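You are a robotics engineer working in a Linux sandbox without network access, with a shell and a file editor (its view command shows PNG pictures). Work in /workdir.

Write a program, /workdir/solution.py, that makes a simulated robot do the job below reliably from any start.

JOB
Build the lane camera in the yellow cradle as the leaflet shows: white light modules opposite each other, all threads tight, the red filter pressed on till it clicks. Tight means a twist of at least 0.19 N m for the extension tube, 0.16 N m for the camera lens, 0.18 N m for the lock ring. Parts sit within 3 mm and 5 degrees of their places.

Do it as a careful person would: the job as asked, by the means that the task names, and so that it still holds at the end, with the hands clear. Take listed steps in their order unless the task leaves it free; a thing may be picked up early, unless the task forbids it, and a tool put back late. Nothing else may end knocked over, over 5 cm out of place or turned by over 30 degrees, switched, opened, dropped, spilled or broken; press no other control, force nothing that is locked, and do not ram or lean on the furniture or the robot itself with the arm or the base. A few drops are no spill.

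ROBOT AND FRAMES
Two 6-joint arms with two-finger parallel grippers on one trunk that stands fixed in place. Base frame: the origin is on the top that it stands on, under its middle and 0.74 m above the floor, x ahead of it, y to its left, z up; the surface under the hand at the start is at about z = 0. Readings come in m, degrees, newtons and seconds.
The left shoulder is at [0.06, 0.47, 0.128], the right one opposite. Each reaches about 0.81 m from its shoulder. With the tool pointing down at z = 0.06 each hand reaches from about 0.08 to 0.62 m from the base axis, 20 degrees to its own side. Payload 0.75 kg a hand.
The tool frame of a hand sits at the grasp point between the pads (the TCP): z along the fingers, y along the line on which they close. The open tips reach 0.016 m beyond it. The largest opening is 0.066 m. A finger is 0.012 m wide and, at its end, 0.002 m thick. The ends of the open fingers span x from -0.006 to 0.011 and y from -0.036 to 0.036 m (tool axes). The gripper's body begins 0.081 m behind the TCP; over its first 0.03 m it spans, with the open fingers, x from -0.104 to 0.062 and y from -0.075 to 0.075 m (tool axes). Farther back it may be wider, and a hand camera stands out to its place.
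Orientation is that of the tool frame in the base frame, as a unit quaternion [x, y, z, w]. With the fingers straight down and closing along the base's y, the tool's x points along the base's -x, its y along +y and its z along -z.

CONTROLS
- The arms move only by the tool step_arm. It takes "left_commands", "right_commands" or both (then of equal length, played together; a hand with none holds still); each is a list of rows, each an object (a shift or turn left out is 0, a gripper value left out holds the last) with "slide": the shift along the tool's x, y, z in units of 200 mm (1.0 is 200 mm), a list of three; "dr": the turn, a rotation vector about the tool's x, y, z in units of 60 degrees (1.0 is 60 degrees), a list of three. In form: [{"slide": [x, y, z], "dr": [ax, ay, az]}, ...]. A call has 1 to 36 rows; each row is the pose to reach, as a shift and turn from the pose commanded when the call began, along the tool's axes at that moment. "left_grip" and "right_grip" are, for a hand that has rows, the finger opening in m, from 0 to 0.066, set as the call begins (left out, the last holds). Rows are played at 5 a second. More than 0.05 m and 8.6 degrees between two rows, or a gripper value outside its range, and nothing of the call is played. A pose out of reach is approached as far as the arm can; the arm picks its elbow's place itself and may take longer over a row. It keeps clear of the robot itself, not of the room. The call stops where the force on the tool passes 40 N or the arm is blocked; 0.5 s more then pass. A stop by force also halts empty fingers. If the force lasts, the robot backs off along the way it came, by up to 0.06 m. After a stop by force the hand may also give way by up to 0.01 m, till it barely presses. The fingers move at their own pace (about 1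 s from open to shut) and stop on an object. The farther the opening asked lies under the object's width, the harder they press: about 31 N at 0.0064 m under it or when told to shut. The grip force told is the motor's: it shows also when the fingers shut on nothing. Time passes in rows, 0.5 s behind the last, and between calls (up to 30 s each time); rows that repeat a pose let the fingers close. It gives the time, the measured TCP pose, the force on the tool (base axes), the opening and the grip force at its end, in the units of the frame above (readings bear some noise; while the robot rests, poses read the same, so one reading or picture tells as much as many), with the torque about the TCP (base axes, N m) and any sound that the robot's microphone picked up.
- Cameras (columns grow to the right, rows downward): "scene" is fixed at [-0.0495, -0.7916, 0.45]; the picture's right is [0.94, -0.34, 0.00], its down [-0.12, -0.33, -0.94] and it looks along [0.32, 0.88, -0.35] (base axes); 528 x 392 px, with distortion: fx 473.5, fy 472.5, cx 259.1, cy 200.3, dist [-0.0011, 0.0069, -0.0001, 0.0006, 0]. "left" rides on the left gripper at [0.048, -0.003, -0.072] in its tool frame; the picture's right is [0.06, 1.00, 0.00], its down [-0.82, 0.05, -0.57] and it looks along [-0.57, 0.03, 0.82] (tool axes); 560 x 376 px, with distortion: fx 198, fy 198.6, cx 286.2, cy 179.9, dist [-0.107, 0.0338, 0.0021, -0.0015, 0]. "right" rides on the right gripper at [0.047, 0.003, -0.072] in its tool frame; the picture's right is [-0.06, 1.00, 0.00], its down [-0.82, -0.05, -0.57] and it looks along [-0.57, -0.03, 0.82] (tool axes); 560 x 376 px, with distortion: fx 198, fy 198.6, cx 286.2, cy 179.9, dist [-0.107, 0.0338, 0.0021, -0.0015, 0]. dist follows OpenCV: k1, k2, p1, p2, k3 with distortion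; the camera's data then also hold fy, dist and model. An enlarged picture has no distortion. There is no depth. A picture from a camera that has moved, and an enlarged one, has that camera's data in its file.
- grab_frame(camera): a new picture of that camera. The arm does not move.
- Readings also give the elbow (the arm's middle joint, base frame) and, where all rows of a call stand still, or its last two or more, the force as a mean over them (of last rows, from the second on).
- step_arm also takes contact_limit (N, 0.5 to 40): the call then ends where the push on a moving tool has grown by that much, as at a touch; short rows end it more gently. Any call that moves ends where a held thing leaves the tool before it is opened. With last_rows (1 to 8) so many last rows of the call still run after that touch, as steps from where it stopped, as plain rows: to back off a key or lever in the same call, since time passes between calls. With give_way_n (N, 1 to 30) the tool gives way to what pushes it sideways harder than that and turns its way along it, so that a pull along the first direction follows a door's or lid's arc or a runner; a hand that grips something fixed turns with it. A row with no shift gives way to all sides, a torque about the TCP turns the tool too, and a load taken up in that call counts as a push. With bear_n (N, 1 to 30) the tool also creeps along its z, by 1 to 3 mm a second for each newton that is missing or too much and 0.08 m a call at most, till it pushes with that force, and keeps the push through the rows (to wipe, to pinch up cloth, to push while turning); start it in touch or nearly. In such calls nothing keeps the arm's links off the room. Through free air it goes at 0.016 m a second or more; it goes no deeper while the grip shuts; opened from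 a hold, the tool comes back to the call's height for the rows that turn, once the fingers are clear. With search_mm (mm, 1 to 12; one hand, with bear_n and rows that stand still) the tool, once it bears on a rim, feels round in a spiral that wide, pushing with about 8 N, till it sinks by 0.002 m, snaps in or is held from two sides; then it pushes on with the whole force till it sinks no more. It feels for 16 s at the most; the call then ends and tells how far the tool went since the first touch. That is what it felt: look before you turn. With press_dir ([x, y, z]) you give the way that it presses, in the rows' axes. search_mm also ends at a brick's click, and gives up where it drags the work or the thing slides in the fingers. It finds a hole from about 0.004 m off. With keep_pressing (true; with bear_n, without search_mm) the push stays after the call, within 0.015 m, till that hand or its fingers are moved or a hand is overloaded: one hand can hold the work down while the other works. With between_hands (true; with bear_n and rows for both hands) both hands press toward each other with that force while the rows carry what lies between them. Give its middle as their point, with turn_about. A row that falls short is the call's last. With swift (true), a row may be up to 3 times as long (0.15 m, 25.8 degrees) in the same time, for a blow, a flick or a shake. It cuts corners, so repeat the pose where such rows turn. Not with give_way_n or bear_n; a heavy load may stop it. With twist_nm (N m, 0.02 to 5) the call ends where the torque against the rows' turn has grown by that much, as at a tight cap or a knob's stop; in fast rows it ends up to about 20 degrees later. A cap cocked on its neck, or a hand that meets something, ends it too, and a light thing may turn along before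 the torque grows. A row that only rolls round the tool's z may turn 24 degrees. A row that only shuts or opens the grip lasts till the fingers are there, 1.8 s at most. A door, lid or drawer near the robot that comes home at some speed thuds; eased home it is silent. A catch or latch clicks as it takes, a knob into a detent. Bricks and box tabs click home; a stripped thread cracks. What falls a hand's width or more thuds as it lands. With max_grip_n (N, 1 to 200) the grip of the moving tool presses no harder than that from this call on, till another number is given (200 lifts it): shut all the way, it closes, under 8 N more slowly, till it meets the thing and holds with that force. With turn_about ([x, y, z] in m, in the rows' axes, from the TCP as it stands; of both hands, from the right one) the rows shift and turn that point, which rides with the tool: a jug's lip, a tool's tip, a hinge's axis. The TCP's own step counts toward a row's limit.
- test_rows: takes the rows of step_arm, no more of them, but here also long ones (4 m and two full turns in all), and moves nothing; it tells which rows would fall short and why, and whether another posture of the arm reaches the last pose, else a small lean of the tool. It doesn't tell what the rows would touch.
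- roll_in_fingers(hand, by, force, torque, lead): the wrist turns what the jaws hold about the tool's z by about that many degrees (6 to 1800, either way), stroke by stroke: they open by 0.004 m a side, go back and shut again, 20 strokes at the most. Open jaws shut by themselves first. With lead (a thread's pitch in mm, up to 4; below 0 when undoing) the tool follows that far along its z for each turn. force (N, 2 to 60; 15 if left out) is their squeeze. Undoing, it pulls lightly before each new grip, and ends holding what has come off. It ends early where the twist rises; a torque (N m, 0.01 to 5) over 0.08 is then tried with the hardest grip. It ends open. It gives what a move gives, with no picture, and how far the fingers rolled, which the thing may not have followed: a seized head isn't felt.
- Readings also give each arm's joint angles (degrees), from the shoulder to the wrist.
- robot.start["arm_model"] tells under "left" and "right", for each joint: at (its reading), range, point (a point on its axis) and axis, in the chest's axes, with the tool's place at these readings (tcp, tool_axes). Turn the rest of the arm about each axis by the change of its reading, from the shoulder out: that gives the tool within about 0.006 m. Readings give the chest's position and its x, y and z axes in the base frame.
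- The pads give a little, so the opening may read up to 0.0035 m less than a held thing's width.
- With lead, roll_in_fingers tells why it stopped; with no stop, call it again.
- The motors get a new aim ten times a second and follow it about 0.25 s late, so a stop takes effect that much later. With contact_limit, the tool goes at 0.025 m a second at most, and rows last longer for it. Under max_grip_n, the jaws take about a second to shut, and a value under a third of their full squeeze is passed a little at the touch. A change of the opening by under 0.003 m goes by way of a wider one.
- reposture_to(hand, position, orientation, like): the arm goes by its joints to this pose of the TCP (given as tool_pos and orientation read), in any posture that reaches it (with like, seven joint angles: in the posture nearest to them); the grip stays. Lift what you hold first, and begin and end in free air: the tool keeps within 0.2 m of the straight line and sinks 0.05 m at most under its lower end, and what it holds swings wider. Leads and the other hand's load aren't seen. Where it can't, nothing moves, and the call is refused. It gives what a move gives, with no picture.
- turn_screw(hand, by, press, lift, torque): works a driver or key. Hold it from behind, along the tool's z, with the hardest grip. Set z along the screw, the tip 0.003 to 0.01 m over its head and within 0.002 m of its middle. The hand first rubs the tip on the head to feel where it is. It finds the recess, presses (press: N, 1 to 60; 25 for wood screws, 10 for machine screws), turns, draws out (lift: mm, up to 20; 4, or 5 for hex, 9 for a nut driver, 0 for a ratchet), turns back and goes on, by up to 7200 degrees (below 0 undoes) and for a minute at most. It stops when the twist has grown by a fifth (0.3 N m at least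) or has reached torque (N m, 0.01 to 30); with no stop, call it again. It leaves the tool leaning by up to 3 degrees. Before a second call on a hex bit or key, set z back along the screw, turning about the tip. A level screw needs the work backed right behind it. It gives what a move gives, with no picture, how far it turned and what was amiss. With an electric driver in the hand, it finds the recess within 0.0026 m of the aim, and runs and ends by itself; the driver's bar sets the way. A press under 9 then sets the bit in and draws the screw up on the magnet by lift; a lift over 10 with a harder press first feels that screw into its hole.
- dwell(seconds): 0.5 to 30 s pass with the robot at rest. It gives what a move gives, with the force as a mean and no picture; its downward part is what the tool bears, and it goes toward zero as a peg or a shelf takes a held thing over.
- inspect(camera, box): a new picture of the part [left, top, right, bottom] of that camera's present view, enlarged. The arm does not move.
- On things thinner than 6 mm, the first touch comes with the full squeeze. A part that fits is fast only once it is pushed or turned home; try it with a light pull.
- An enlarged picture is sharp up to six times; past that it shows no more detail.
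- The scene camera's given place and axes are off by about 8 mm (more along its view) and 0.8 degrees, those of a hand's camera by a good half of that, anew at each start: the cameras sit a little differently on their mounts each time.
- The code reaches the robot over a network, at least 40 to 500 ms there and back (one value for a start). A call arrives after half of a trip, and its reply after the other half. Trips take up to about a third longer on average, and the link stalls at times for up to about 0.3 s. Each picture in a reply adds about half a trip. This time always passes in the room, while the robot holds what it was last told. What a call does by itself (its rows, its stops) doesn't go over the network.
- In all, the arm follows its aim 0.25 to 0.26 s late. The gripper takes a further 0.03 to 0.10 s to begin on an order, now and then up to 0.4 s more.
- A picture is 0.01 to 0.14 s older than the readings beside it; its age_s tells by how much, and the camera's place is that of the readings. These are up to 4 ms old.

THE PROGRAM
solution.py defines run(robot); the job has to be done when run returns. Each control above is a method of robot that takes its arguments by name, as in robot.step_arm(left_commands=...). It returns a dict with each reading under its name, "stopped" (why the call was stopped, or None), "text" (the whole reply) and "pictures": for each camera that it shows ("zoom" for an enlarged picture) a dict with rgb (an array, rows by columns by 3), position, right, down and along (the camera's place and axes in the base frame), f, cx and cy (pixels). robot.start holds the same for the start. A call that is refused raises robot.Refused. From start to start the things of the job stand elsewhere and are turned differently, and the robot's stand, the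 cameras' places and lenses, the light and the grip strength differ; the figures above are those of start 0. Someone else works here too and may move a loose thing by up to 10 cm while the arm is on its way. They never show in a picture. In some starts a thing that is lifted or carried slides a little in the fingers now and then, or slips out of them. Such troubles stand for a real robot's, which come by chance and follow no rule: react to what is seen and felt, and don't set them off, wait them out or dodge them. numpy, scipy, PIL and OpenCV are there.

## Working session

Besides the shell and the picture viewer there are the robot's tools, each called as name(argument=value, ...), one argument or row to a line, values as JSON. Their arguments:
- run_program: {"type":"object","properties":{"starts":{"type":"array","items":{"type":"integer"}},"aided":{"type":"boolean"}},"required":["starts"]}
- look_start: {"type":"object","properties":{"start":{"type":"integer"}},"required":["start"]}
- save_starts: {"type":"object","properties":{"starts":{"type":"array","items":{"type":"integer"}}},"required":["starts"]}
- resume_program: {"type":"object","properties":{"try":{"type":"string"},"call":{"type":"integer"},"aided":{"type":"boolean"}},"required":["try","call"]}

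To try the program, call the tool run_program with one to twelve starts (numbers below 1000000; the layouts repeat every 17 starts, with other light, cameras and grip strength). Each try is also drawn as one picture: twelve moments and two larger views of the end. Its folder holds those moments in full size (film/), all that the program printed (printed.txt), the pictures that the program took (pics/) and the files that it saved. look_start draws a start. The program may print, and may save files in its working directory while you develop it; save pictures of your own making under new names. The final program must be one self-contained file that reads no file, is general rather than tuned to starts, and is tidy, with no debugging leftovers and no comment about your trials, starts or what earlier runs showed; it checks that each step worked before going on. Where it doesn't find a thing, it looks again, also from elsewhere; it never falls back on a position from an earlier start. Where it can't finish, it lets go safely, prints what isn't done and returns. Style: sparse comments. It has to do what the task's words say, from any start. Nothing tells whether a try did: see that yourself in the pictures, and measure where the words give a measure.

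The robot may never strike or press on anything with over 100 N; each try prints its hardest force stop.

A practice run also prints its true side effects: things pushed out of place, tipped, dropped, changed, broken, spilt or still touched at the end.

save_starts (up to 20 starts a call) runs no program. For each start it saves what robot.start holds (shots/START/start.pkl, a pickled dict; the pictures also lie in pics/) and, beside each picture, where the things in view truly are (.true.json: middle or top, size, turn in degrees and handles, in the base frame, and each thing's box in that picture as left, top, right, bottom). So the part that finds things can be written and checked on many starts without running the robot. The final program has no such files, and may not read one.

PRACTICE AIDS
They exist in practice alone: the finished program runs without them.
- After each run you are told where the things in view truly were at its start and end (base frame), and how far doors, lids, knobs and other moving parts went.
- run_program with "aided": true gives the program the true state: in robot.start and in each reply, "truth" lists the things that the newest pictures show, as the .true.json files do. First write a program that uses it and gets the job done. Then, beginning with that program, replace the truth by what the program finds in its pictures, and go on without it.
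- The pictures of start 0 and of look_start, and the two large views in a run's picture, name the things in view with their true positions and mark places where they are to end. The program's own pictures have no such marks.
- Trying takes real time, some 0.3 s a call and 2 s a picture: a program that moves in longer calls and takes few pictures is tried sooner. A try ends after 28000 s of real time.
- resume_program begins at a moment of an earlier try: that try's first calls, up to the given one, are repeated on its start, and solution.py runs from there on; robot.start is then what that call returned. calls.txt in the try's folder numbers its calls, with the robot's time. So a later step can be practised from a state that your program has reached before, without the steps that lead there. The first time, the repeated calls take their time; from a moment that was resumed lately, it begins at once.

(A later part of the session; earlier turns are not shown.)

```bash
cd /workdir; ls; wc -l src/*; cat mk.py
```

```text
an1.py
an10.py
an11.py
an2.py
an3.py
an4.py
an5.py
an6.py
an7.py
an8.py
an9.py
an_id.py
an_pick.py
dbg.py
dev.py
ed.py
exp_drop.py
exp_fine.py
exp_grip.py
exp_job.py
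exp_kin.py
exp_lag.py
exp_survey.py
fake.py
fixmap.py
geo.py
geo2.py
kin.py
log.txt
mk.py
mont.py
mv.py
pics
rnd.py
runs
shots
show.sh
solution.py
src
src_all
start0
tmp
  372 src/a_vision.py
   45 src/b_kin.py
  108 src/c_parts.py
  125 src/d_world.py
  239 src/e_arm.py
  162 src/f_plan.py
  193 src/g_spot.py
  206 src/h_bench.py
  201 src/i_hands.py
  351 src/j_job.py
 2002 total
import sys,glob
src=''.join(open(f).read() for f in sorted(glob.glob('src/[a-z]_*.py')))
if len(sys.argv)>1: src+=open('dbg.py').read()+open(sys.argv[1]).read()
open('solution.py','w').write(src); compile(src,'solution.py','exec')
```

```bash
cd /workdir; cat src/h_bench.py src/i_hands.py
```

```text
YAWS = np.radians(np.arange(0, 360, 15))
# x, y, z, yaw and pitch of the left tool, from which its camera covers its half of the bench.
SURVEY = [(0.25, 0.05, 0.27, -80, 0), (0.30, 0.14, 0.28, -95, 0), (0.28, 0.27, 0.29, -85, 0), (0.30, 0.41, 0.29, -95, 0),
          (0.20, 0.18, 0.22, 10, 0), (0.33, 0.22, 0.22, -170, -8)]
SECOND_SURVEY = [(0.15, 0.10, 0.24, -20, -12), (0.36, 0.12, 0.22, -10, 5), (0.38, 0.33, 0.24, 0, 10),
                 (0.20, 0.36, 0.22, -160, 0), (0.30, 0.40, 0.27, 75, 10), (0.30, 0.03, 0.17, -90, 10)]


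class Bench:
    """The arms and what they know of the things before them."""

    def __init__(self, robot):
        self.robot, self.world = robot, World()
        self.arms = [Arm(robot, side, self.world) for side in ('left', 'right')]
        self.clutter, self.parked, self.wood, self.strange = None, set(), {}, []
        self.least_score, self.least_fingers, self.rng = 0.55, dict.fromkeys(self.arms, 0.75), np.random.default_rng(0)

    def of(self, kind):
        return [item for item in self.world.items if item.kind == kind]

    def missing(self):
        return [item for item in self.world.items if item.lost and 'holder' not in item.kind]

    def room(self, without=(), extra=()):
        solids = [(i.shape, i.T) for i in self.world.known() if i.holder not in self.arms and i not in without]
        return Room(solids + list(extra), [trunk, self.clutter] if self.clutter else [trunk])

    def spare(self, arm, T):
        """The room that the arm would have to spare with its tool at T; less than none if it doesn't reach."""
        return self.room().gap(arm, arm.posture(T, 0), laden(arm)) if arm.reaches(T) else -1.0

    def travel(self, arm, T):
        q = arm.posture(T, 0)
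        if q is None:
            raise Retry('out of reach')
        self.rise_clear(arm, [arm.width])
        corners = route(arm, q, self.room(), 0.0 if arm.held else 0.12)
        self.parked.discard(arm)
        arm.follow(arm.spaced(corners, 0.03))

    def rise_clear(self, arm, widths=(0.0, 0.033, 0.066)):
        """Lift the hand straight up till it is free at these openings."""
        room, way = self.room(), [arm.q]
        while len(way) < 9 and min(room.gap(arm, way[-1], laden(arm, width)) for width in widths) < 0.004:
            way.append(raised(arm, way[-1], arm.pose(way[-1])[2, 3] + 0.015))
        arm.follow(arm.spaced(way[1:], 0.02))

    def park(self, arm):
        if arm not in self.parked:
            places = [down([x, y * arm.shoulder[1], z], 0) for x, y in ((0.24, 0.88), (0.2, 0.7)) for z in (0.24, 0.28)]
            self.travel(arm, max(places, key=lambda T: min(self.spare(arm, T), 0.02)))
            self.parked.add(arm)

    def take_turn(self, arm):
        for other in self.arms:
            if other is not arm:
                self.park(other)

    def learn(self, arm, view, items=()):
        """Measure the items and every other known thing in the picture. Gives how well each one matches."""
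        rest = [i for i in self.world.known() if i not in items and (i.holder is arm or i.holder not in self.arms)
                and np.linalg.norm(i.p - view.T[:3, 3]) < 0.5]
        rest.sort(key=lambda i: -i.shape.radius * (0.5 if 'holder' in i.kind else 1))
        return {item: self.world.see(arm, view, item) for item in list(items) + rest}

    def look(self, arm, items=(), margin=0.0):
        view = arm.look(np.vstack([item.points() for item in items]) if items else None, margin)
        return view, self.learn(arm, view, items)

    def find_at(self, arm, item, poses, sigma, base, need=SEEN):
        """Look for the item at a few poses on base, and take the one that matches best. Tells whether any did."""
        view = arm.look(np.vstack([base.points()] + [apply(T, item.shape.points) for T in poses]))

        def match(T):
            self.world.assign(item, T, sigma, lever(T[:3, 3] - base.p) @ base.rows())
            return self.world.see(arm, view, item, need=np.inf)
        item.lost = match(max(poses, key=match)) < need or self.learn(arm, view, [item, base])[item] < SEEN
        return not item.lost

    def covered(self, view):
        """Masks of the pixels that known holders and other known things cover."""
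        masks = {name: np.zeros((view.h, view.w), bool) for name in ('plate', 'part')}
        for item in self.world.known():
            masks['plate' if 'holder' in item.kind else 'part'] |= view.hull(item.points(), 3 * MM * view.scale(item.p) + 1)
        return masks

    def flat(self, kind, p, without=None):
        """Whether a thing at p has the bench to itself: off the holders and the cradle, and after a fall off all else."""
        fallen = self.clutter is not None
        near = [i for i in self.world.known() if i is not without and (fallen or i.kind not in PARTS)]
        reach = max(0.025, fallen * SHAPES[kind].radius)
        return kind not in PARTS or all(i.shape.distance(apply(inv(i.T), p[None] * [1, 1, 0]))[0] > reach for i in near)

    def examine(self, arm, outline):
        """Look closely at something unknown, and take in the missing things that it proves to be."""
        view = arm.look(np.vstack([outline + d for d in ((0.01, 0.01, -0.01), (-0.01, -0.01, 0))]))
        masks, p = colours(view, self.wood[arm]), outline.mean(0)
        self.strange.append(p)
        while len(self.world.known()) < len(self.world.items):
            S = self.world.doubt(arm, view, frame(p), 0)[1]
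            fallen = [item.kind for item in self.missing()] if self.clutter else ['lens']
            masks.update(self.covered(view))
            score, kind, rough, T = identify(view, masks, outline, S, self.world.near(p), self.flat, fallen)
            item = next((i for i in self.of(kind) if i.lost), None)
            if score < self.least_score or item is None:
                return
            self.world.assign(item, rough, rest_sigma(rough, self.flat(kind, rough[:3, 3])))
            doubtful = kind != 'lens' and not upright(T) and unit(view.T[:3, 3] - p)[2] < 0.7
            if doubtful or self.world.see(arm, view, item, T, 0.4) < 0.4:
                item.lost = True
                return

    def scan(self, arm):
        """Take a whole picture; note what has gone from its place and examine what is new."""
        view, met = self.look(arm)
        if arm not in self.wood:
            self.wood[arm] = bench_tint(view)
        masks = colours(view, self.wood[arm])
        for item in met:
            if item.kind in PARTS and item.holder is None and met[item] < 0.4:
                on, _, whole = appearance(view, masks, item.shape, item.T)
                item.lost = whole > 0.9 and (on['bare'] > 0.85 or not upright(item.T))
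        holders = [view.project(i.points()) for i in met if 'holder' in i.kind and met[i] > 0.3
                   and any(m.p.any() and np.hypot(*(m.p - i.p)[:2]) < i.shape.radius + 0.12 for m in self.missing())]
        for uv in blobs(view, {**masks, **self.covered(view)}) + holders:
            view.T = arm.camera()
            outline = view.on_plane(uv, 0.01)
            tried = sum(np.linalg.norm(outline.mean(0) - p) < 0.03 for p in self.strange)
            plate = np.ptp(outline, axis=0).max() > 0.12 and len(self.world.known()) < len(self.world.items)
            if (self.missing() or plate) and tried < 2:
                self.examine(arm, outline)
        return view, masks['bare']

    def visit(self, arm, T):
        """Bring the empty hand to T, if there is room for it there. Tells whether it went."""
        q = arm.posture(T)
        if q is None or self.room().gap(arm, q, hand_cloud(0.066)) < 0.012:
            return False
        self.take_turn(arm)
        self.travel(arm, T)
        if not arm.calibrated:
            arm.find_fingers(self.least_fingers[arm])
            self.least_fingers[arm] -= 0.07
        if arm.width < 0.06:
            arm.grip(0.066, 2)
        return True

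    def study(self, item):
        """Tell how a small part has come to rest, by looking at it aslant from two sides."""
        p = apply(item.T, item.shape.middle) * [1, 1, 0]
        flat = self.flat(item.kind, p, item)
        p[2] = 0 if flat else max(item.points()[:, 2].min(), 0)
        axes = [UP, -UP] + [rotz(bearing(item.T[:3, 2]) + k * np.pi / 4)[:, 0] for k in range(8)]
        poses, scores, sides = [resting(item.kind, p, axis) for axis in axes], np.zeros(len(axes)), []
        for arm in sorted(self.arms, key=lambda a: a in self.parked):
            for yaw in sorted(YAWS[::2], key=lambda a: abs(wrap(a - bearing(-arm.pose()[:3, 0])))):
                places = [down(p + rotz(yaw) @ offset, yaw) for offset in ([-0.11, 0, 0.08], [-0.14, 0, 0.14])]
                fresh = len(sides) < 2 and all(abs(wrap(yaw - side, np.pi)) > 1 for side in sides)
                if not fresh or not any(self.visit(arm, T) for T in places):
                    continue
                view, others = arm.look(item.points(), 0.015), self.world.near(p, item)
                S = self.world.doubt(arm, view, frame(p), 0)[1]
                found = [locate(view, item.shape, T, S + np.diag(rest_sigma(T, flat, 4) ** 2), others)[0] for T in poses]
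                scores += [support(view, item.shape, T, others) for T in found]
                best = scores.argmax()
                self.world.assign(item, poses[best], rest_sigma(poses[best], flat))
                self.world.see(arm, view, item, found[best], 0.3)
                sides.append(yaw)

    def survey(self, poses, wanted):
        """Scan from the poses with each arm in turn while wanted() holds. Gives the pictures, for a map of the bench."""
        sights = []
        self.strange.clear()
        for arm in sorted(self.arms, key=lambda a: a in self.parked):
            side = np.sign(arm.shoulder[1])
            for x, y, z, yaw, pitch in poses:
                T = down([x, side * y, z], side * np.radians(yaw), np.radians(pitch))
                if wanted() and self.visit(arm, T):
                    sights.append((arm, arm.q, *self.scan(arm)))
        return sights

    def explore(self):
        sights = self.survey(SURVEY, lambda: True) + self.survey(SECOND_SURVEY, self.missing)
        for arm, q, view, _ in sights:
            view.T = arm.pose(q) @ arm.mount()
        self.clutter = Clutter([(view, ndimage.binary_opening(bare, np.ones((5, 5)))) for _, _, view, bare in sights],
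                               self.room().aside)

    def seek(self, item):
        """Look for a thing round the place where it was last known to be, and then everywhere."""
        p, twist = item.p, self.rng.uniform(-0.4, 0.4)
        for turn in twist + np.radians([0, 90, 180, -90]) if p.any() else ():
            self.strange.clear()
            for arm in sorted(self.arms, key=lambda a: np.linalg.norm(a.shoulder - p) + 0.15 * (a in self.parked)):
                outward = unit((p - arm.shoulder) * [1, 1, 0])
                places = [p * [1, 1, 0] - back * outward + z * UP for back in np.arange(0, 0.2, 0.04) for z in (0.22, 0.28)]
                if item.lost and any(self.visit(arm, down(at, bearing(outward) + turn)) for at in places):
                    self.scan(arm)
                    break
            self.least_score = max(self.least_score - 0.03 * item.lost, 0.45)
        for poses in (SURVEY, SECOND_SURVEY):
            self.survey(poses + self.rng.uniform(-1, 1, np.shape(poses)) * [0.02, 0.02, 0.02, 25, 0], lambda: item.lost)
        self.least_score = 0.5 if item.lost else 0.55
        self.clutter.erase(Room([(i.shape, i.T) for i in self.world.known()], [trunk]).aside)


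Hold = namedtuple('Hold', 'cost arm angles')
TIPPING = (-45, -40, 45, 51)  # pitches towards a lying part's foot, from which the hand can stand it up
SLIDING = spread((1.5, 0.15, 1.5), (0.5, 3, 0.7))  # how a part may move in the fingers between two looks


def thinned(points, apart, count):
    """The first few of the points that keep apart from each other."""
    kept = []
    for p in points:
        if len(kept) < count and all(np.linalg.norm(p - k) > apart for k in kept):
            kept.append(p)
    return kept


class Hands(Bench):
    """Taking parts up and setting them down."""

    def __init__(self, robot):
        super().__init__(robot)
        self.bad_holds = []

    def has_failed(self, arm, T):
        return any(a is arm and (np.abs(diff(T, bad)) < spread(15, (10, 10, 40))).all() for a, bad in self.bad_holds)

    def holds(self, kind, T, room, pitches, arms=None):
        """The best way for each arm and pitch to take hold of a part at T, best first."""
        found, yaws, leans = [], YAWS, [0]
        if kind == 'body' and upright(T):
            yaws = bearing(T[:3, 0]) + np.arange(4) * np.pi / 2
        elif kind != 'body' and lying(T):
            leans = np.radians([0, 8, -8, 16, -16])
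        for pitch in np.radians(pitches):
            if lying(T):
                yaws = bearing(T[:3, 2]) + np.array([np.pi * (pitch > 0)] if pitches is TIPPING else [0, np.pi])
            for arm in arms or self.arms:
                poses = {(yaw, pitch, lean): hold_pose(kind, T, yaw, pitch, lean) for yaw in yaws for lean in leans}
                poses = {angles: pose for angles, pose in poses.items() if not self.has_failed(arm, pose)}
                way = stance(arm, poses, kind, room, headroom(kind, T))
                found += [Hold(way[0], arm, way[1])] if way else []
        return sorted(found, key=lambda h: h.cost)

    def spots(self, item, room, takers):
        """Free places on the bench for the part, the roomiest within the takers' reach first."""
        X = np.array([(x, y, 0) for x in np.arange(0.1, 0.5, 0.015) for y in np.arange(-0.36, 0.46, 0.015)])
        size = np.linalg.norm(item.shape.points[:, :2], axis=1).max() if upright(item.T) else item.shape.radius + 0.005
        free = room.aside(X + 0.008 * UP) - size
        tall = room.aside(X + 0.115 * UP)
        reach = np.min([np.linalg.norm((X - arm.shoulder)[:, :2], axis=1) for arm in takers], axis=0)
        cost = 4 * np.exp(-free / 0.015) + 4 * np.exp((0.06 - tall) / 0.025) + np.exp((reach - 0.56) / 0.015) \
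            + np.exp((0.3 - reach) / 0.02) + np.linalg.norm(X - item.p, axis=1)
        order = np.argsort(cost)
        return X[order[(free[order] > 0.015) & (reach[order] < 0.585)]]

    def sight(self, arm, item, sigma, also=()):
        """Measure a part that may have shifted by sigma, or by more on a second look. Tells whether it was seen."""
        need = 0.62 if item.kind in COLOURS + ('filter',) and upright(item.T) and item is not arm.held else SEEN
        for wider in (1, 2.5):
            self.world.loosen(item, wider * sigma)
            if self.look(arm, [item, *also], 0.008 * (wider - 1))[1][item] >= need:
                return True
        return False

    def reach_for(self, item, hold):
        """Bring the open fingers round the part."""
        arm, kind, name = hold.arm, item.kind, PARTS[item.kind].name
        rise = headroom(kind, item.T)

        def goal(height=0.0):
            return frame(height * UP) @ hold_pose(kind, item.T, *hold.angles)

        def check(sigma):
            if not self.sight(arm, item, sigma):
                item.lost = True
                raise Retry(f'the {name} is not where it was')
        self.take_turn(arm)
        self.rise_clear(arm)
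        arm.grip(opening(kind), max_grip_n=200)
        self.travel(arm, goal(rise + 0.03 * (self.spare(arm, goal(rise + 0.03)) > 0)))
        check(spread((4, 4, 2), 4) if lying(item.T) else spread((4, 4, 0.3), (0.3, 0.3, 5)))
        if not stance(arm, {0: goal()}, kind, self.room([item]), rise):
            raise Retry(f'the {name} needs another hold')
        for height in (rise, 0.008):
            arm.settle(goal(height), tries=1)
            check(spread((0.7, 0.7, 0.1), 0.2))
        if np.linalg.norm(arm.settle(goal(), 0.8 * MM)[:3]) > 4 * MM:
            raise Retry(f'the hand does not get to the {name}')

    def take(self, arm, item):
        """Shut the fingers on the part between them."""
        self.close_on(arm, item.kind, 200)
        local = inv(arm.pose()) @ item.T
        local[1, 3] -= apply(local, PARTS[item.kind].waist * MM * UP)[1]
        self.world.assign(item, local, spread((1, 0.3, 0.5), 0.7), holder=arm)
        arm.held = item

    def pick(self, item, hold):
        arm = hold.arm
        try:
            self.reach_for(item, hold)
            self.take(arm, item)
        except Retry:
            if not item.lost:
                self.bad_holds.append((arm, hold_pose(item.kind, item.T, *hold.angles)))
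            raise
        item.turned, item.clicked = 0.0, False
        arm.shift((0.02 + (PARTS[item.kind].entry * MM if item.p[2] > 0.05 else 0)) * UP)
        self.check_hold(arm)

    def close_on(self, arm, kind, force):
        arm.grip(0.0, 3, max_grip_n=force)
        if not -5 < arm.width / MM - 2 * PARTS[kind].half < 2.5:
            arm.grip(opening(kind), 2, max_grip_n=200)
            raise Retry(f'the fingers did not close on the {PARTS[kind].name}')

    def check_hold(self, arm, also=()):
        """See how the part sits in the fingers now."""
        if not self.sight(arm, arm.held, SLIDING, also):
            raise Retry(f'the {PARTS[arm.held.kind].name} has shifted in the fingers')

    def release(self, arm):
        item, arm.held = arm.held, None
        self.world.assign(item, item.T, spread(0.5, (0.7, 0.7, 2)), item.rows())
        arm.grip(opening(item.kind), 3, max_grip_n=200)

    def set_down(self, arm, foot, yaw, axis=UP, sure=True):
        item = arm.held
        height = 0.02 if sure else 0.05
        self.travel(arm, carry_pose(item.local, foot + height * UP, yaw, axis))
        self.look(arm)
        if self.sight(arm, item, SLIDING):
            height = 0.006
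            arm.settle(carry_pose(item.local, foot + height * UP, yaw, axis), 2 * MM, 2)
        arm.lower(height)
        self.release(arm)
        arm.shift(headroom(item.kind, item.T) * UP)
        self.world.assign(item, item.T, spread((1, 1, 0.5), 1), item.rows())
        item.lost = not self.sight(arm, item, spread((1.5, 1.5, 0.5), 2))

    def put_aside(self, arm):
        """Set what the hand holds down on the nearest free place; square if that can be, or else as it hangs."""
        item, room = arm.held, self.room()
        sure = self.sight(arm, item, SLIDING)
        axis = unit(item.T[:3, 2] * ([1, 1, 0] if lying(item.T) else UP))
        spots = thinned(self.spots(item, room, [arm]), 0.03, 40)
        for spot in spots:
            foot = resting(item.kind, spot, axis)[:3, 3]
            way = stance(arm, {yaw: carry_pose(item.local, foot, yaw, axis) for yaw in YAWS}, item.kind, room, 0.04)
            if way:
                return self.set_down(arm, foot, way[1], axis, sure)
        for spot in spots:
            foot = spot + (item.p[2] - item.points()[:, 2].min()) * UP
            for yaw in YAWS:
                if self.spare(arm, carry_pose(item.local, foot + 0.05 * UP, yaw, item.T[:3, 2])) > 0.015:
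                    return self.set_down(arm, foot, yaw, item.T[:3, 2], False)
        raise Impossible(f'there is no room to put the {PARTS[item.kind].name} down')

    def relocate(self, item, takers, later=None):
        """Stand the part upright where one of the takers can lift it straight, in the room as it will be later."""
        kind, room = item.kind, self.room([item])
        later = later or room
        rise, spots = headroom(kind, np.eye(4)), self.spots(item, later, takers)
        pitches = (0, 15, 30, 45, -15, -30, -45) if upright(item.T) else TIPPING if lying(item.T) else ()

        def place_for(arm, local):
            near = np.linalg.norm((spots - arm.shoulder)[:, :2], axis=1) < 0.585 + 0.19 * abs(local[0, 2])
            for spot in thinned(spots[near], 0.03, 16):
                way = stance(arm, {yaw: carry_pose(local, spot, yaw) for yaw in YAWS}, kind, room, rise)
                if way and self.holds(kind, frame(spot, rotz(way[1])), later, [0], takers):
                    return spot, way[1]
        for hold in self.holds(kind, item.T, room, pitches):
            planned = place_for(hold.arm, inv(hold_pose(kind, item.T, *hold.angles)) @ item.T)
            if planned:
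                self.pick(item, hold)
                self.set_down(hold.arm, *place_for(hold.arm, item.local) or planned)
                if pitches is TIPPING and kind in SMALL and not item.lost:
                    self.study(item)
                return
        if upright(item.T):
            raise Impossible(f'there is no room to hand the {PARTS[kind].name} over')
        self.lay_ready(item, room)

    def lay_ready(self, item, room):
        """Lay a part that lies or is upside down where, and turned so that, a hand can tip it onto its foot."""
        kind = item.kind
        for hold in self.holds(kind, item.T, room, (0, 20, -20, 35, -35, 50) if lying(item.T) else TIPPING):
            local, options = inv(hold_pose(kind, item.T, *hold.angles)) @ item.T, []
            for spot in thinned(self.spots(item, room, [hold.arm]), 0.05, 10):
                for heading in YAWS[::2]:
                    T, yaw = resting(kind, spot, rotz(heading)[:, 0]), heading + np.pi * (local[0, 2] > 0)
                    way = stance(hold.arm, {0: carry_pose(local, T[:3, 3], yaw, T[:3, 2])}, kind, room, 0.04)
                    after = way and self.holds(kind, T, room, TIPPING)
                    if after:
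                        options.append((way[0] + after[0].cost + 2 / len(after), T[:3, 3], yaw, T[:3, 2]))
                if len(options) > 5:
                    break
            if options:
                self.pick(item, hold)
                return self.set_down(hold.arm, *cheapest(options)[1:])
        raise Impossible(f'there is no room to stand the {PARTS[kind].name} up')
```

```bash
cd /workdir; cat src/j_job.py
```

```text
TIME_LIMIT = 3000


class Job(Hands):
    """Building the camera, part by part."""

    def __init__(self, robot):
        super().__init__(robot)
        self.pockets, self.done, self.unfound = {}, [], set()

    def seat(self, kind, pocket=None):
        """Where the part belongs, by what is known of the part under it."""
        part = PARTS[kind]
        x, y = (0, 0) if pocket is None else POCKETS[pocket]
        return self.of(part.base)[0].T @ frame(np.array([x, y, part.seat]) * MM)

    def misfit(self, item, pocket):
        """How far the part is beside and above its seat in mm, and its tilt in degrees."""
        T = inv(self.seat(item.kind, pocket)) @ item.T
        return np.hypot(*T[:2, 3]) / MM, T[2, 3] / MM, np.degrees(np.arccos(min(T[2, 2], 1)))

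    def stands(self, item, pocket):
        """Whether a loose part is in its seat, but for being screwed or pressed home."""
        fast, (beside, above, tilt) = PARTS[item.kind].fast, self.misfit(item, pocket)
        if fast:
            return beside < 6 if item.clicked or item.turned > THREAD / 2 else beside < 3 and above < fast + 4 and tilt < 8
        return beside < 2.5 and abs(above) < 3 and tilt < 4.5

    def open_pockets(self, kind):
        if kind not in COLOURS:
            return [None]
        whites = [k for k, colour in self.pockets.items() if colour == 'white']
        if kind == 'white' and whites:
            return [(whites[0] + 3) % 6]
        return [k for k in range(6) if k not in self.pockets]

    def fittings(self, kind, room):
        """For each arm that can, the best way to fit the part: {arm: (cost, (yaw, pocket))}."""
        poses, rise = {}, max(PARTS[kind].entry * MM + 0.012, headroom(kind, np.eye(4)))
        for pocket in self.open_pockets(kind):
            T, yaws = self.seat(kind, pocket), YAWS
            if kind == 'body':
                yaws = bearing(T[:3, 0]) + np.arange(4) * np.pi / 2
            elif pocket is not None:
                yaws = bearing(T[:3, 0]) + pocket * np.pi / 3 + np.array([0, np.pi])
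            poses.update({(yaw, pocket): hold_pose(kind, T, yaw) for yaw in yaws})
        ways = {arm: stance(arm, poses, kind, room, rise) for arm in self.arms}
        return {arm: way for arm, way in ways.items() if way}

    def make_room(self):
        """Move what the growing stack would bar the hands from."""
        if self.of('cradle')[0].lost:
            self.unfound.clear()
            raise Retry('the cradle is not to be seen')
        places, stack = {'cradle': self.of('cradle')[0].T}, []
        top = down(apply(places['cradle'], 0.19 * UP), 0)
        takers = [arm for arm in self.arms if arm.stretch(top) < 0.6] or self.arms
        for kind, part in PARTS.items():
            gone = [item for k in places for item in self.of(k) if k in PARTS]
            for item in self.of(kind) if stack else ():
                if not item.lost and upright(item.T) and np.hypot(*(item.p - top[:3, 3])[:2]) < 0.2:
                    now, later = ((self.holds(kind, item.T, room, (0, 15, -15, 30, -30)) + [Hold(9, None, None)])[0].cost
                                  for room in (self.room([item]), self.room([item] + gone, stack)))
                    if later > max(now + 0.5, 1.2):
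                        with suppress(Impossible):
                            self.relocate(item, takers, self.room([item], stack))
            places[kind] = places[part.base] @ frame(part.seat * MM * UP)
            stack.append((SHAPES[kind], places[kind]))

    def fetch(self, kind):
        """Take up a part of this kind with a hand that can fit it. Gives the hand, its yaw and the pocket."""
        for _ in range(6):
            loose = [i for i in self.of(kind) if not i.fitted and not i.lost]
            if not loose:
                self.unfound.clear()
                raise Retry(f'no {PARTS[kind].name} is to be seen')
            ways = self.fittings(kind, self.room(loose))
            if not ways:
                raise Impossible(f'no hand reaches the place of the {PARTS[kind].name}')
            best = cheapest((h.cost + ways[h.arm][0] + 0.3 * (h.arm in self.parked), item, h) for item in loose
                            if upright(item.T) for h in self.holds(kind, item.T, self.room([item]), [0], list(ways)))
            if best:
                self.pick(*best[1:])
                return best[2].arm, *ways[best[2].arm][1]
            self.relocate(max(loose, key=lambda i: i.T[2, 2]), list(ways))
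        raise Retry(f'the {PARTS[kind].name} is still out of reach')

    def insert(self, arm, yaw, pocket):
        """Bring the held part over its seat and slide it in as far as it goes by itself."""
        item = arm.held
        part = PARTS[item.kind]
        base, entry = self.of(part.base)[0], part.entry * MM

        def goal(rise, aside=(0, 0)):
            T, heading = self.seat(item.kind, pocket), yaw
            if item.kind == 'body':
                heading += wrap(bearing(T[:3, 0]) - bearing((carry_pose(item.local, UP, yaw) @ item.local)[:3, 0]), np.pi / 2)
            return carry_pose(item.local, apply(T, np.r_[aside, rise]), heading, T[:3, 2])
        self.travel(arm, goal(entry + (0.025 if self.spare(arm, goal(entry + 0.025)) > 0 else 0.012)))
        for under in self.world.known():
            if under.fitted:
                spin = 8 if under.kind == 'housing' and pocket is not None else 1.5
                self.world.loosen(under, spread(np.r_[1, 1, 0] * PARTS[under.kind].play, (0.03, 0.03, spin)))
        self.world.loosen(item, SLIDING)
        self.look(arm)
        self.check_hold(arm, [base])
        arm.settle(goal(entry + 0.008), tries=1)
        for aside in np.array([(0, 0), (0, 0), (1, 0), (-0.5, 0.87), (-0.5, -0.87)]) * 0.8 * MM:
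            self.check_hold(arm, [base])
            arm.settle(goal(entry + 0.003, aside), 0.5 * MM, 2)
            self.look(arm, [item, base])
            arm.settle(goal(entry + 0.003, aside), 0.45 * MM, 5, again=False)
            if self.slide(arm, pocket):
                return
            self.draw_out(arm, pocket)
            if pocket is not None:
                self.world.loosen(base, spread(0, (0, 0, 4)))
        raise Retry(f'the {part.name} does not go in')

    def slide(self, arm, pocket):
        """Lower the held part till it bears. Tells whether it went in."""
        item = arm.held
        part = PARTS[item.kind]
        left, stalls = self.misfit(item, pocket)[1], 0
        for _ in range(5):
            arm.lower((left - part.fast) * MM)
            before, left = left, self.misfit(item, pocket)[1]
            stalls += before - left < 5
            if left < part.fast + 2.5 or stalls == 2:
                break
        self.sight(arm, item, SLIDING, [self.of(part.base)[0]])
        beside, left, _ = self.misfit(item, pocket)
        return item.clicked or beside < 4 and -5 < left < max(part.fast + 4, part.entry - 4)

    def draw_out(self, arm, pocket):
        """Lift the held part straight off its seat, if it is on it."""
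        beside, above, _ = self.misfit(arm.held, pocket)
        rise = PARTS[arm.held.kind].entry + 8 - above
        if beside < 15 and rise > 0:
            arm.shift(rise * MM * UP, step=0.004)

    def twist(self, arm, item, span, angle, force, torque, step=12):
        """One stroke of the wrist on a threaded part. Tells whether the twist has reached torque."""
        kind, sense = item.kind, arm.sense()
        first, last = span[::int(np.sign(angle))]
        if (last - arm.q[5]) * sense * np.sign(angle) < np.radians(40):
            arm.roll((first - arm.q[5]) * sense, np.radians(22))
        T = self.seat(kind) @ frame(PARTS[kind].fast * np.clip(1 - item.turned / THREAD, 0, 1) * MM * UP)
        if np.linalg.norm(arm.settle(hold_pose(kind, T, bearing(-arm.pose()[:3, 0])), 1.2 * MM, 2, False)[:3]) > 5 * MM:
            raise Retry(f'the hand does not get round the {PARTS[kind].name}')
        self.close_on(arm, kind, force)
        before = arm.q[5]
        try:
            return arm.roll(min(angle, (last - before) * sense, key=abs), np.radians(step), twist_nm=torque)
        finally:
            item.turned += (arm.q[5] - before) * sense
            arm.grip(opening(kind) + 0.01, 2, max_grip_n=200)

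    def run_down(self, arm, item, span):
        """Turn the part lightly till it meets its seat; if it binds too early, back it off and begin anew."""
        binds = restarts = 0
        for _ in range(60):
            binds = binds + 1 if self.twist(arm, item, span, 2 * np.pi, 15, 0.08 + 0.03 * binds) else 0
            if binds and item.turned > 0.6 * THREAD:
                return True
            if item.turned > 2.5 * THREAD or binds == restarts == 2:
                break
            if binds == 2:
                for _ in range(6):
                    if item.turned > -1:
                        self.twist(arm, item, span, -2 - item.turned, 200, 0.4)
                item.turned, binds, restarts = 0.0, 0, restarts + 1
        return False

    def screw(self, arm, item, yaw):
        """Run the thread down, and tighten it till it holds the twist without yielding further."""
        span = self.stroke(arm, hold_pose(item.kind, self.seat(item.kind), yaw))
        if not self.run_down(arm, item, span):
            if item.turned > 2.5 * THREAD:
                self.take(arm, item)
            raise Retry(f'the thread of the {PARTS[item.kind].name} does not take')
        margin, holds = 1.5, 0
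        for _ in range(12):
            before = item.turned
            stopped = self.twist(arm, item, span, np.radians(36), 200, margin * TIGHT[item.kind], 2)
            holds = holds + 1 if stopped else 0
            if holds > 3 or holds > 1 and item.turned - before < np.radians(7):
                return
            if not stopped:
                margin = max(margin - 0.1, 1.15)
                if not self.run_down(arm, item, span):
                    break
        raise Retry(f'the {PARTS[item.kind].name} does not get tight')

    def stroke(self, arm, T):
        """The readings of the last joint between which the hand can turn at T, in the order that tightens."""
        q = arm.solve(T)[0]
        room = self.room([i for i in self.world.known() if np.hypot(*(i.p - T[:3, 3])[:2]) < 0.045])
        ends = []
        for way in (-arm.sense(), arm.sense()):
            end = q[5]
            while way * end < np.radians(145) and room.gap(arm, np.r_[q[:5], end + way * 0.15], hand_cloud(0.066)) > 0:
                end += way * 0.15
            ends.append(end)
        if abs(ends[1] - ends[0]) < np.radians(60):
            raise Retry('the hand has no room to turn')
        return ends

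    def press(self, arm, item):
        """Press the held filter on till it clicks, and let go."""
        try:
            for force in (6, 10, 15, 20):
                if not item.clicked:
                    arm.play([arm.q] * 10, bear_n=force)
        finally:
            self.release(arm)
        if not item.clicked:
            raise Retry('the filter does not click')

    def check_seat(self, arm, item, pocket, above=0.0):
        """See where the part has come to rest: so far above its seat, or else where the hand left it."""
        base, seat = self.of(PARTS[item.kind].base)[0], self.seat(item.kind, pocket)
        self.world.loosen(base, spread(0, (0, 0, 3 * (pocket is not None))))
        seat = seat @ frame(above * MM * UP, rotz(bearing((inv(seat) @ item.T)[:3, 0])))
        poses = [seat, item.T]
        if not any(self.find_at(arm, item, poses, k * spread(0.6, (1, 1, 2)), base) for k in (1, 3)):
            raise Retry(f'the {PARTS[item.kind].name} is not on its seat')
        if not self.stands(item, pocket):
            raise Retry(f'the {PARTS[item.kind].name} sits askew')

    def place(self, kind):
        """Get a part of this kind into its seat with a hand round it. Gives part, hand, the hand's yaw and pocket."""
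        for item in self.of(kind):
            for pocket in self.open_pockets(kind):
                if not item.fitted and not item.lost and self.stands(item, pocket):
                    hold = (self.holds(kind, item.T, self.room([item]), [0]) + [None])[0]
                    if hold is None:
                        raise Impossible(f'no hand reaches the {PARTS[kind].name} in its seat')
                    self.reach_for(item, hold)
                    if kind == 'filter':
                        self.take(hold.arm, item)
                    return item, hold.arm, hold.angles[0], pocket
        arm, yaw, pocket = self.fetch(kind)
        item = arm.held
        self.insert(arm, yaw, pocket)
        if kind != 'filter':
            self.release(arm)
        return item, arm, yaw, pocket

    def fit_part(self, kind):
        part = PARTS[kind]
        item, arm, yaw, pocket = self.place(kind)
        if kind in TIGHT:
            self.check_seat(arm, item, pocket, part.fast * (item.turned < THREAD / 2))
            self.screw(arm, item, yaw)
        elif kind == 'filter':
            self.press(arm, item)
        arm.shift(min(headroom(kind, item.T), 0.04) * UP)
        self.check_seat(arm, item, pocket)
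        base = self.of(part.base)[0]
        local = inv(base.T) @ self.seat(kind, pocket)
        local[:3, :3] = rotz(bearing((inv(base.T) @ item.T)[:3, 0]))
        self.world.assign(item, local, spread((part.play, part.play, 0.15), (0.1, 0.1, 1.5)), holder=base)
        self.pockets[pocket] = kind

    def seek_on_stack(self, item):
        """Look whether a part that got lost over its seat has come to rest in it or on its rim."""
        part, base, p = PARTS[item.kind], self.of(PARTS[item.kind].base)[0], item.p
        seats = [self.seat(item.kind, pocket) for pocket in self.open_pockets(item.kind)]
        seat = min(seats, key=lambda T: np.linalg.norm(T[:3, 3] - p))
        if np.hypot(*(p - seat[:3, 3])[:2]) > 0.04 or not (base.fitted or base.kind == 'cradle'):
            return
        spin, last = rotz(bearing((inv(seat) @ item.T)[:3, 0])), item.T
        poses = [seat @ frame(z * MM * UP, spin) for z in {0, part.fast, part.entry}]
        for hold in self.holds(item.kind, seat, self.room(), [0]):
            if item.lost and self.visit(hold.arm, frame((part.entry * MM + 0.04) * UP) @ hold_pose(item.kind, seat, *hold.angles)):
                any(self.find_at(hold.arm, item, poses, k * spread(0.7, (1.5, 1.5, 5)), base, 0.55) for k in (1, 3))
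        if item.lost:
            item.local = last

    def empty(self, arm):
        if arm.held and arm.held.clicked:
            self.release(arm)
        elif arm.held:
            for pocket in self.open_pockets(arm.held.kind):
                self.draw_out(arm, pocket)
            self.put_aside(arm)

    def recover(self):
        """Empty the hands and find what has gone missing."""
        for arm in self.arms:
            self.empty(arm)
        for item in [item for item in self.missing() if item not in self.unfound]:
            if item.lost and item.kind in PARTS and item.p.any():
                self.seek_on_stack(item)
            if item.lost:
                self.seek(item)
            if not item.lost and item.kind in SMALL and item.p[2] < 0.05:
                self.study(item)
        self.unfound = set(self.missing())

    def persist(self, action, *args):
        """Do a step; begin it again after a mishap, and look afresh at the loose parts before calling it impossible."""
        dead_ends = 0
        for _ in range(8):
            if max(arm.reply['clock'] for arm in self.arms) > TIME_LIMIT:
                raise Impossible('it has taken too long')
            try:
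                self.recover()
                return action(*args)
            except (Retry, self.robot.Refused) as trouble:
                print('Trying again:', trouble)
            except Impossible as trouble:
                dead_ends += 1
                if dead_ends > 2:
                    raise
                print('Looking again:', trouble)
                self.bad_holds.clear()
                for item in self.world.known():
                    item.lost = item.kind in args and item.holder is None and item.p[2] < 0.04
        raise Impossible('repeated tries have failed')

    def build(self):
        self.explore()
        self.persist(self.make_room)
        for kind in ORDER:
            self.persist(self.fit_part, kind)
            self.done.append(kind)

    def finish(self):
        for arm in self.arms:
            for _ in range(3):
                try:
                    self.empty(arm)
                    self.park(arm)
                    break
                except (Retry, Impossible, self.robot.Refused) as trouble:
                    print('While clearing the hands:', trouble)


def run(robot):
    job = Job(robot)
    try:
        job.build()
    except (Impossible, Retry, robot.Refused) as trouble:
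        print(f'Giving up: {trouble}. Not fitted:', ', '.join(PARTS[kind].name for kind in ORDER[len(job.done):]))
    else:
        print('The camera is built.')
    job.finish()
```

```bash
cd /workdir; ls runs | tail -15; cat exp_drop.py; grep -n -i "FAILED\|OK " runs/023_start119/log.txt | head -30
```

```text
022_start111
022_start112
022_start114
023_start119
023_start120
023_start122
023_start123
023_start124
023_start125
023_start127
023_start129
023_start130
023_start132
023_start133
023_start135

class Dev(DevBench,Job):
    def grab(s,item):
        for _ in range(6):
            if item.lost:
                s.unfound.clear(); raise Retry('not to be seen')
            holds=s.holds(item.kind,item.T,s.room([item]),[0]) if upright(item.T) else []
            if holds:
                s.pick(item,holds[0]); return holds[0].arm
            s.relocate(item,s.arms)
        raise Retry('still out of reach')
    def regain(s,kind,item):
        arm=s.grab(item); log('   TRUTH held',s.true(item)); s.put_aside(arm)
    def drop(s,kind,item,rng):
        arm=s.grab(item)
        z={'body':8,'tube':55,'lens':73,'housing':104,'white':109,'red':109,'cover':132,'ring':147,'filter':156}[kind]+PARTS[kind].entry+25
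        goal=carry_pose(item.local,s.of('cradle')[0].p+z*MM*UP,bearing(-arm.pose()[:3,0]))
        q=arm.posture(goal,0)
        if q is None: q=raised(arm,arm.q,z*MM+.02)
        s.rise_clear(arm,[arm.width])
        path=arm.spaced(route(arm,q,s.room(),min(z*MM+.02,.17)),.03); s.parked.discard(arm)
        k=int(rng.integers(2,max(3,int(len(path)*.75))))
        arm.follow(path[:k]); log('DROP',kind,item.p*1e3,k,len(path))
        arm.held=None; local=item.T
        arm.play((path[k:]+[path[-1]]*2)[:2],grip=arm.width+.008)
        item.local,item.holder,item.lost=item.T,None,True
        arm.grip(0.0,4)
        if not getattr(s,'fake',0): s.robot.dwell(seconds=1)
    def build(s):
        s.explore()
        rng=np.random.default_rng(int(abs(s.robot.start['left_tool_pos'][0])*1e4)+int(abs(s.robot.start['right_tool_pos'][1])*1e4))
        others=list(rng.permutation(['tube','filter','ring','lens','body','tube','filter','cover','filter']))
        kinds=['red',others[0],'white',others[1],'red',others[2],'white',others[3]]
        used=[]
        for kind in kinds:
            if s.robot.t>1000: break
            items=[i for i in s.of(kind) if not i.lost and i not in used]
            if not items: continue
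            item=min(items,key=lambda i:s.flat('red',i.p,i)+rng.random()); used.append(item); t=s.robot.t
            try:
                s.persist(s.drop,kind,item,rng)
                s.persist(s.regain,kind,item); print('OK',kind,round(s.robot.t-t)); log('RESULT OK',kind)
            except (Impossible,Retry) as e:
                print('FAILED',kind,e); log('RESULT FAILED',kind,e)
                if item.lost: s.world.items.remove(item); item.local=frame([9,9,0]); s.world.items.append(item); item.lost=False
    def persist(s,action,*args):
        if action.__name__=='regain': 
            n=[0]
            def a(*x):
                n[0]+=1
                if n[0]>4 or (n[0]>2 and args[1].lost): raise Impossible('stop')
                return action(*x)
            return super().persist(a,*args)
        return super().persist(action,*args)
HARD=1700
TIME_LIMIT=1300
Job=Dev
_run=run
def run(robot):
    try: _run(robot)
    finally: pickle.dump((robot.start,LOG),open('data.pkl','wb')); print('cpu',round(time.process_time()))
2:  look 1 l  
14:  look 10 l cradle 0.86 
17:  look 15 l cradle 0.86 
23:  look 20 l  
25:  look 22 l cradle 0.93 
26:  look 23 l cradle 0.86 
28:  look 24 r cradle 0.79 
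29:  look 25 r cradle 0.81 
30:  look 26 r  
31:  look 27 r  
32:  look 28 r cradle 0.84 
33:  look 29 r cradle 0.73 
36:  look 30 r red 0.97 [-0.5  3.7  0.3  0.7  0.2]  TRUE [0.349, -0.285] z0.004 yaw12 tilt0
38:  look 31 r red 0.97 [-0.2  0.1  0.1  0.3  0.1]  TRUE [0.349, -0.285] z0.004 yaw12 tilt0
40:  look 32 r red 0.97 [ 0.1  0.   0.1  0.1 -0. ]  TRUE [0.349, -0.285] z0.004 yaw12 tilt0
43:  look 33 r red 0.96 [-0.3 -0.1  0.1  0.4 -0.7]  TRUE [0.348, -0.287] z0.021 yaw12 tilt0
49:  look 34 r  
52:  look 37 r cradle 0.70 
62:  look 40 r red 0.97 [-2.8  1.9  0.  -0.1 -0.3]  TRUE [0.215, -0.349] z0.0 yaw-148 tilt180
64:  look 41 r red 0.96 [ 0.   0.1 -0.   0.  -0. ]  TRUE [0.215, -0.349] z0.0 yaw-148 tilt180
66:  look 42 r red 0.93 [-0.2  0.1  0.   0.   0.1]  TRUE [0.215, -0.349] z0.0 yaw-148 tilt180
69:  look 43 r red 0.95 [ 0.2 -0.   0.   0.1  0.1]  TRUE [0.214, -0.349] z0.019 yaw-148 tilt180
71:  look 44 r red 0.47 
72:  look 45 r red 0.98 [-2.9 -0.   4.2 -0.2  0. ]  TRUE [0.194, -0.074] z0.014 yaw-89 tilt90
75:  look 46 r red 0.99 [-0.5 -0.6 -0.3  0.  -0.3]  TRUE [0.199, -0.075] z-0.004 yaw-88 tilt90
78:  look 47 l red 0.79 [ 1.8  1.6 -0.3 -0.   0.6]  TRUE [0.199, -0.075] z-0.004 yaw-88 tilt90
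80:  look 48 l red 0.77 [ 0.3  0.3  0.   0.1 -0.4]  TRUE [0.199, -0.075] z-0.004 yaw-88 tilt90
82:  look 49 l red 0.82 [-0.2 -0.3 -0.2  0.   0.2]  TRUE [0.199, -0.075] z-0.004 yaw-88 tilt90
85:  look 50 l red 0.83 [-0.3  0.3 -0.3 -0.3  1.2]  TRUE [0.197, -0.075] z0.004 yaw-90 tilt90
87:  look 51 l red 0.64 
```

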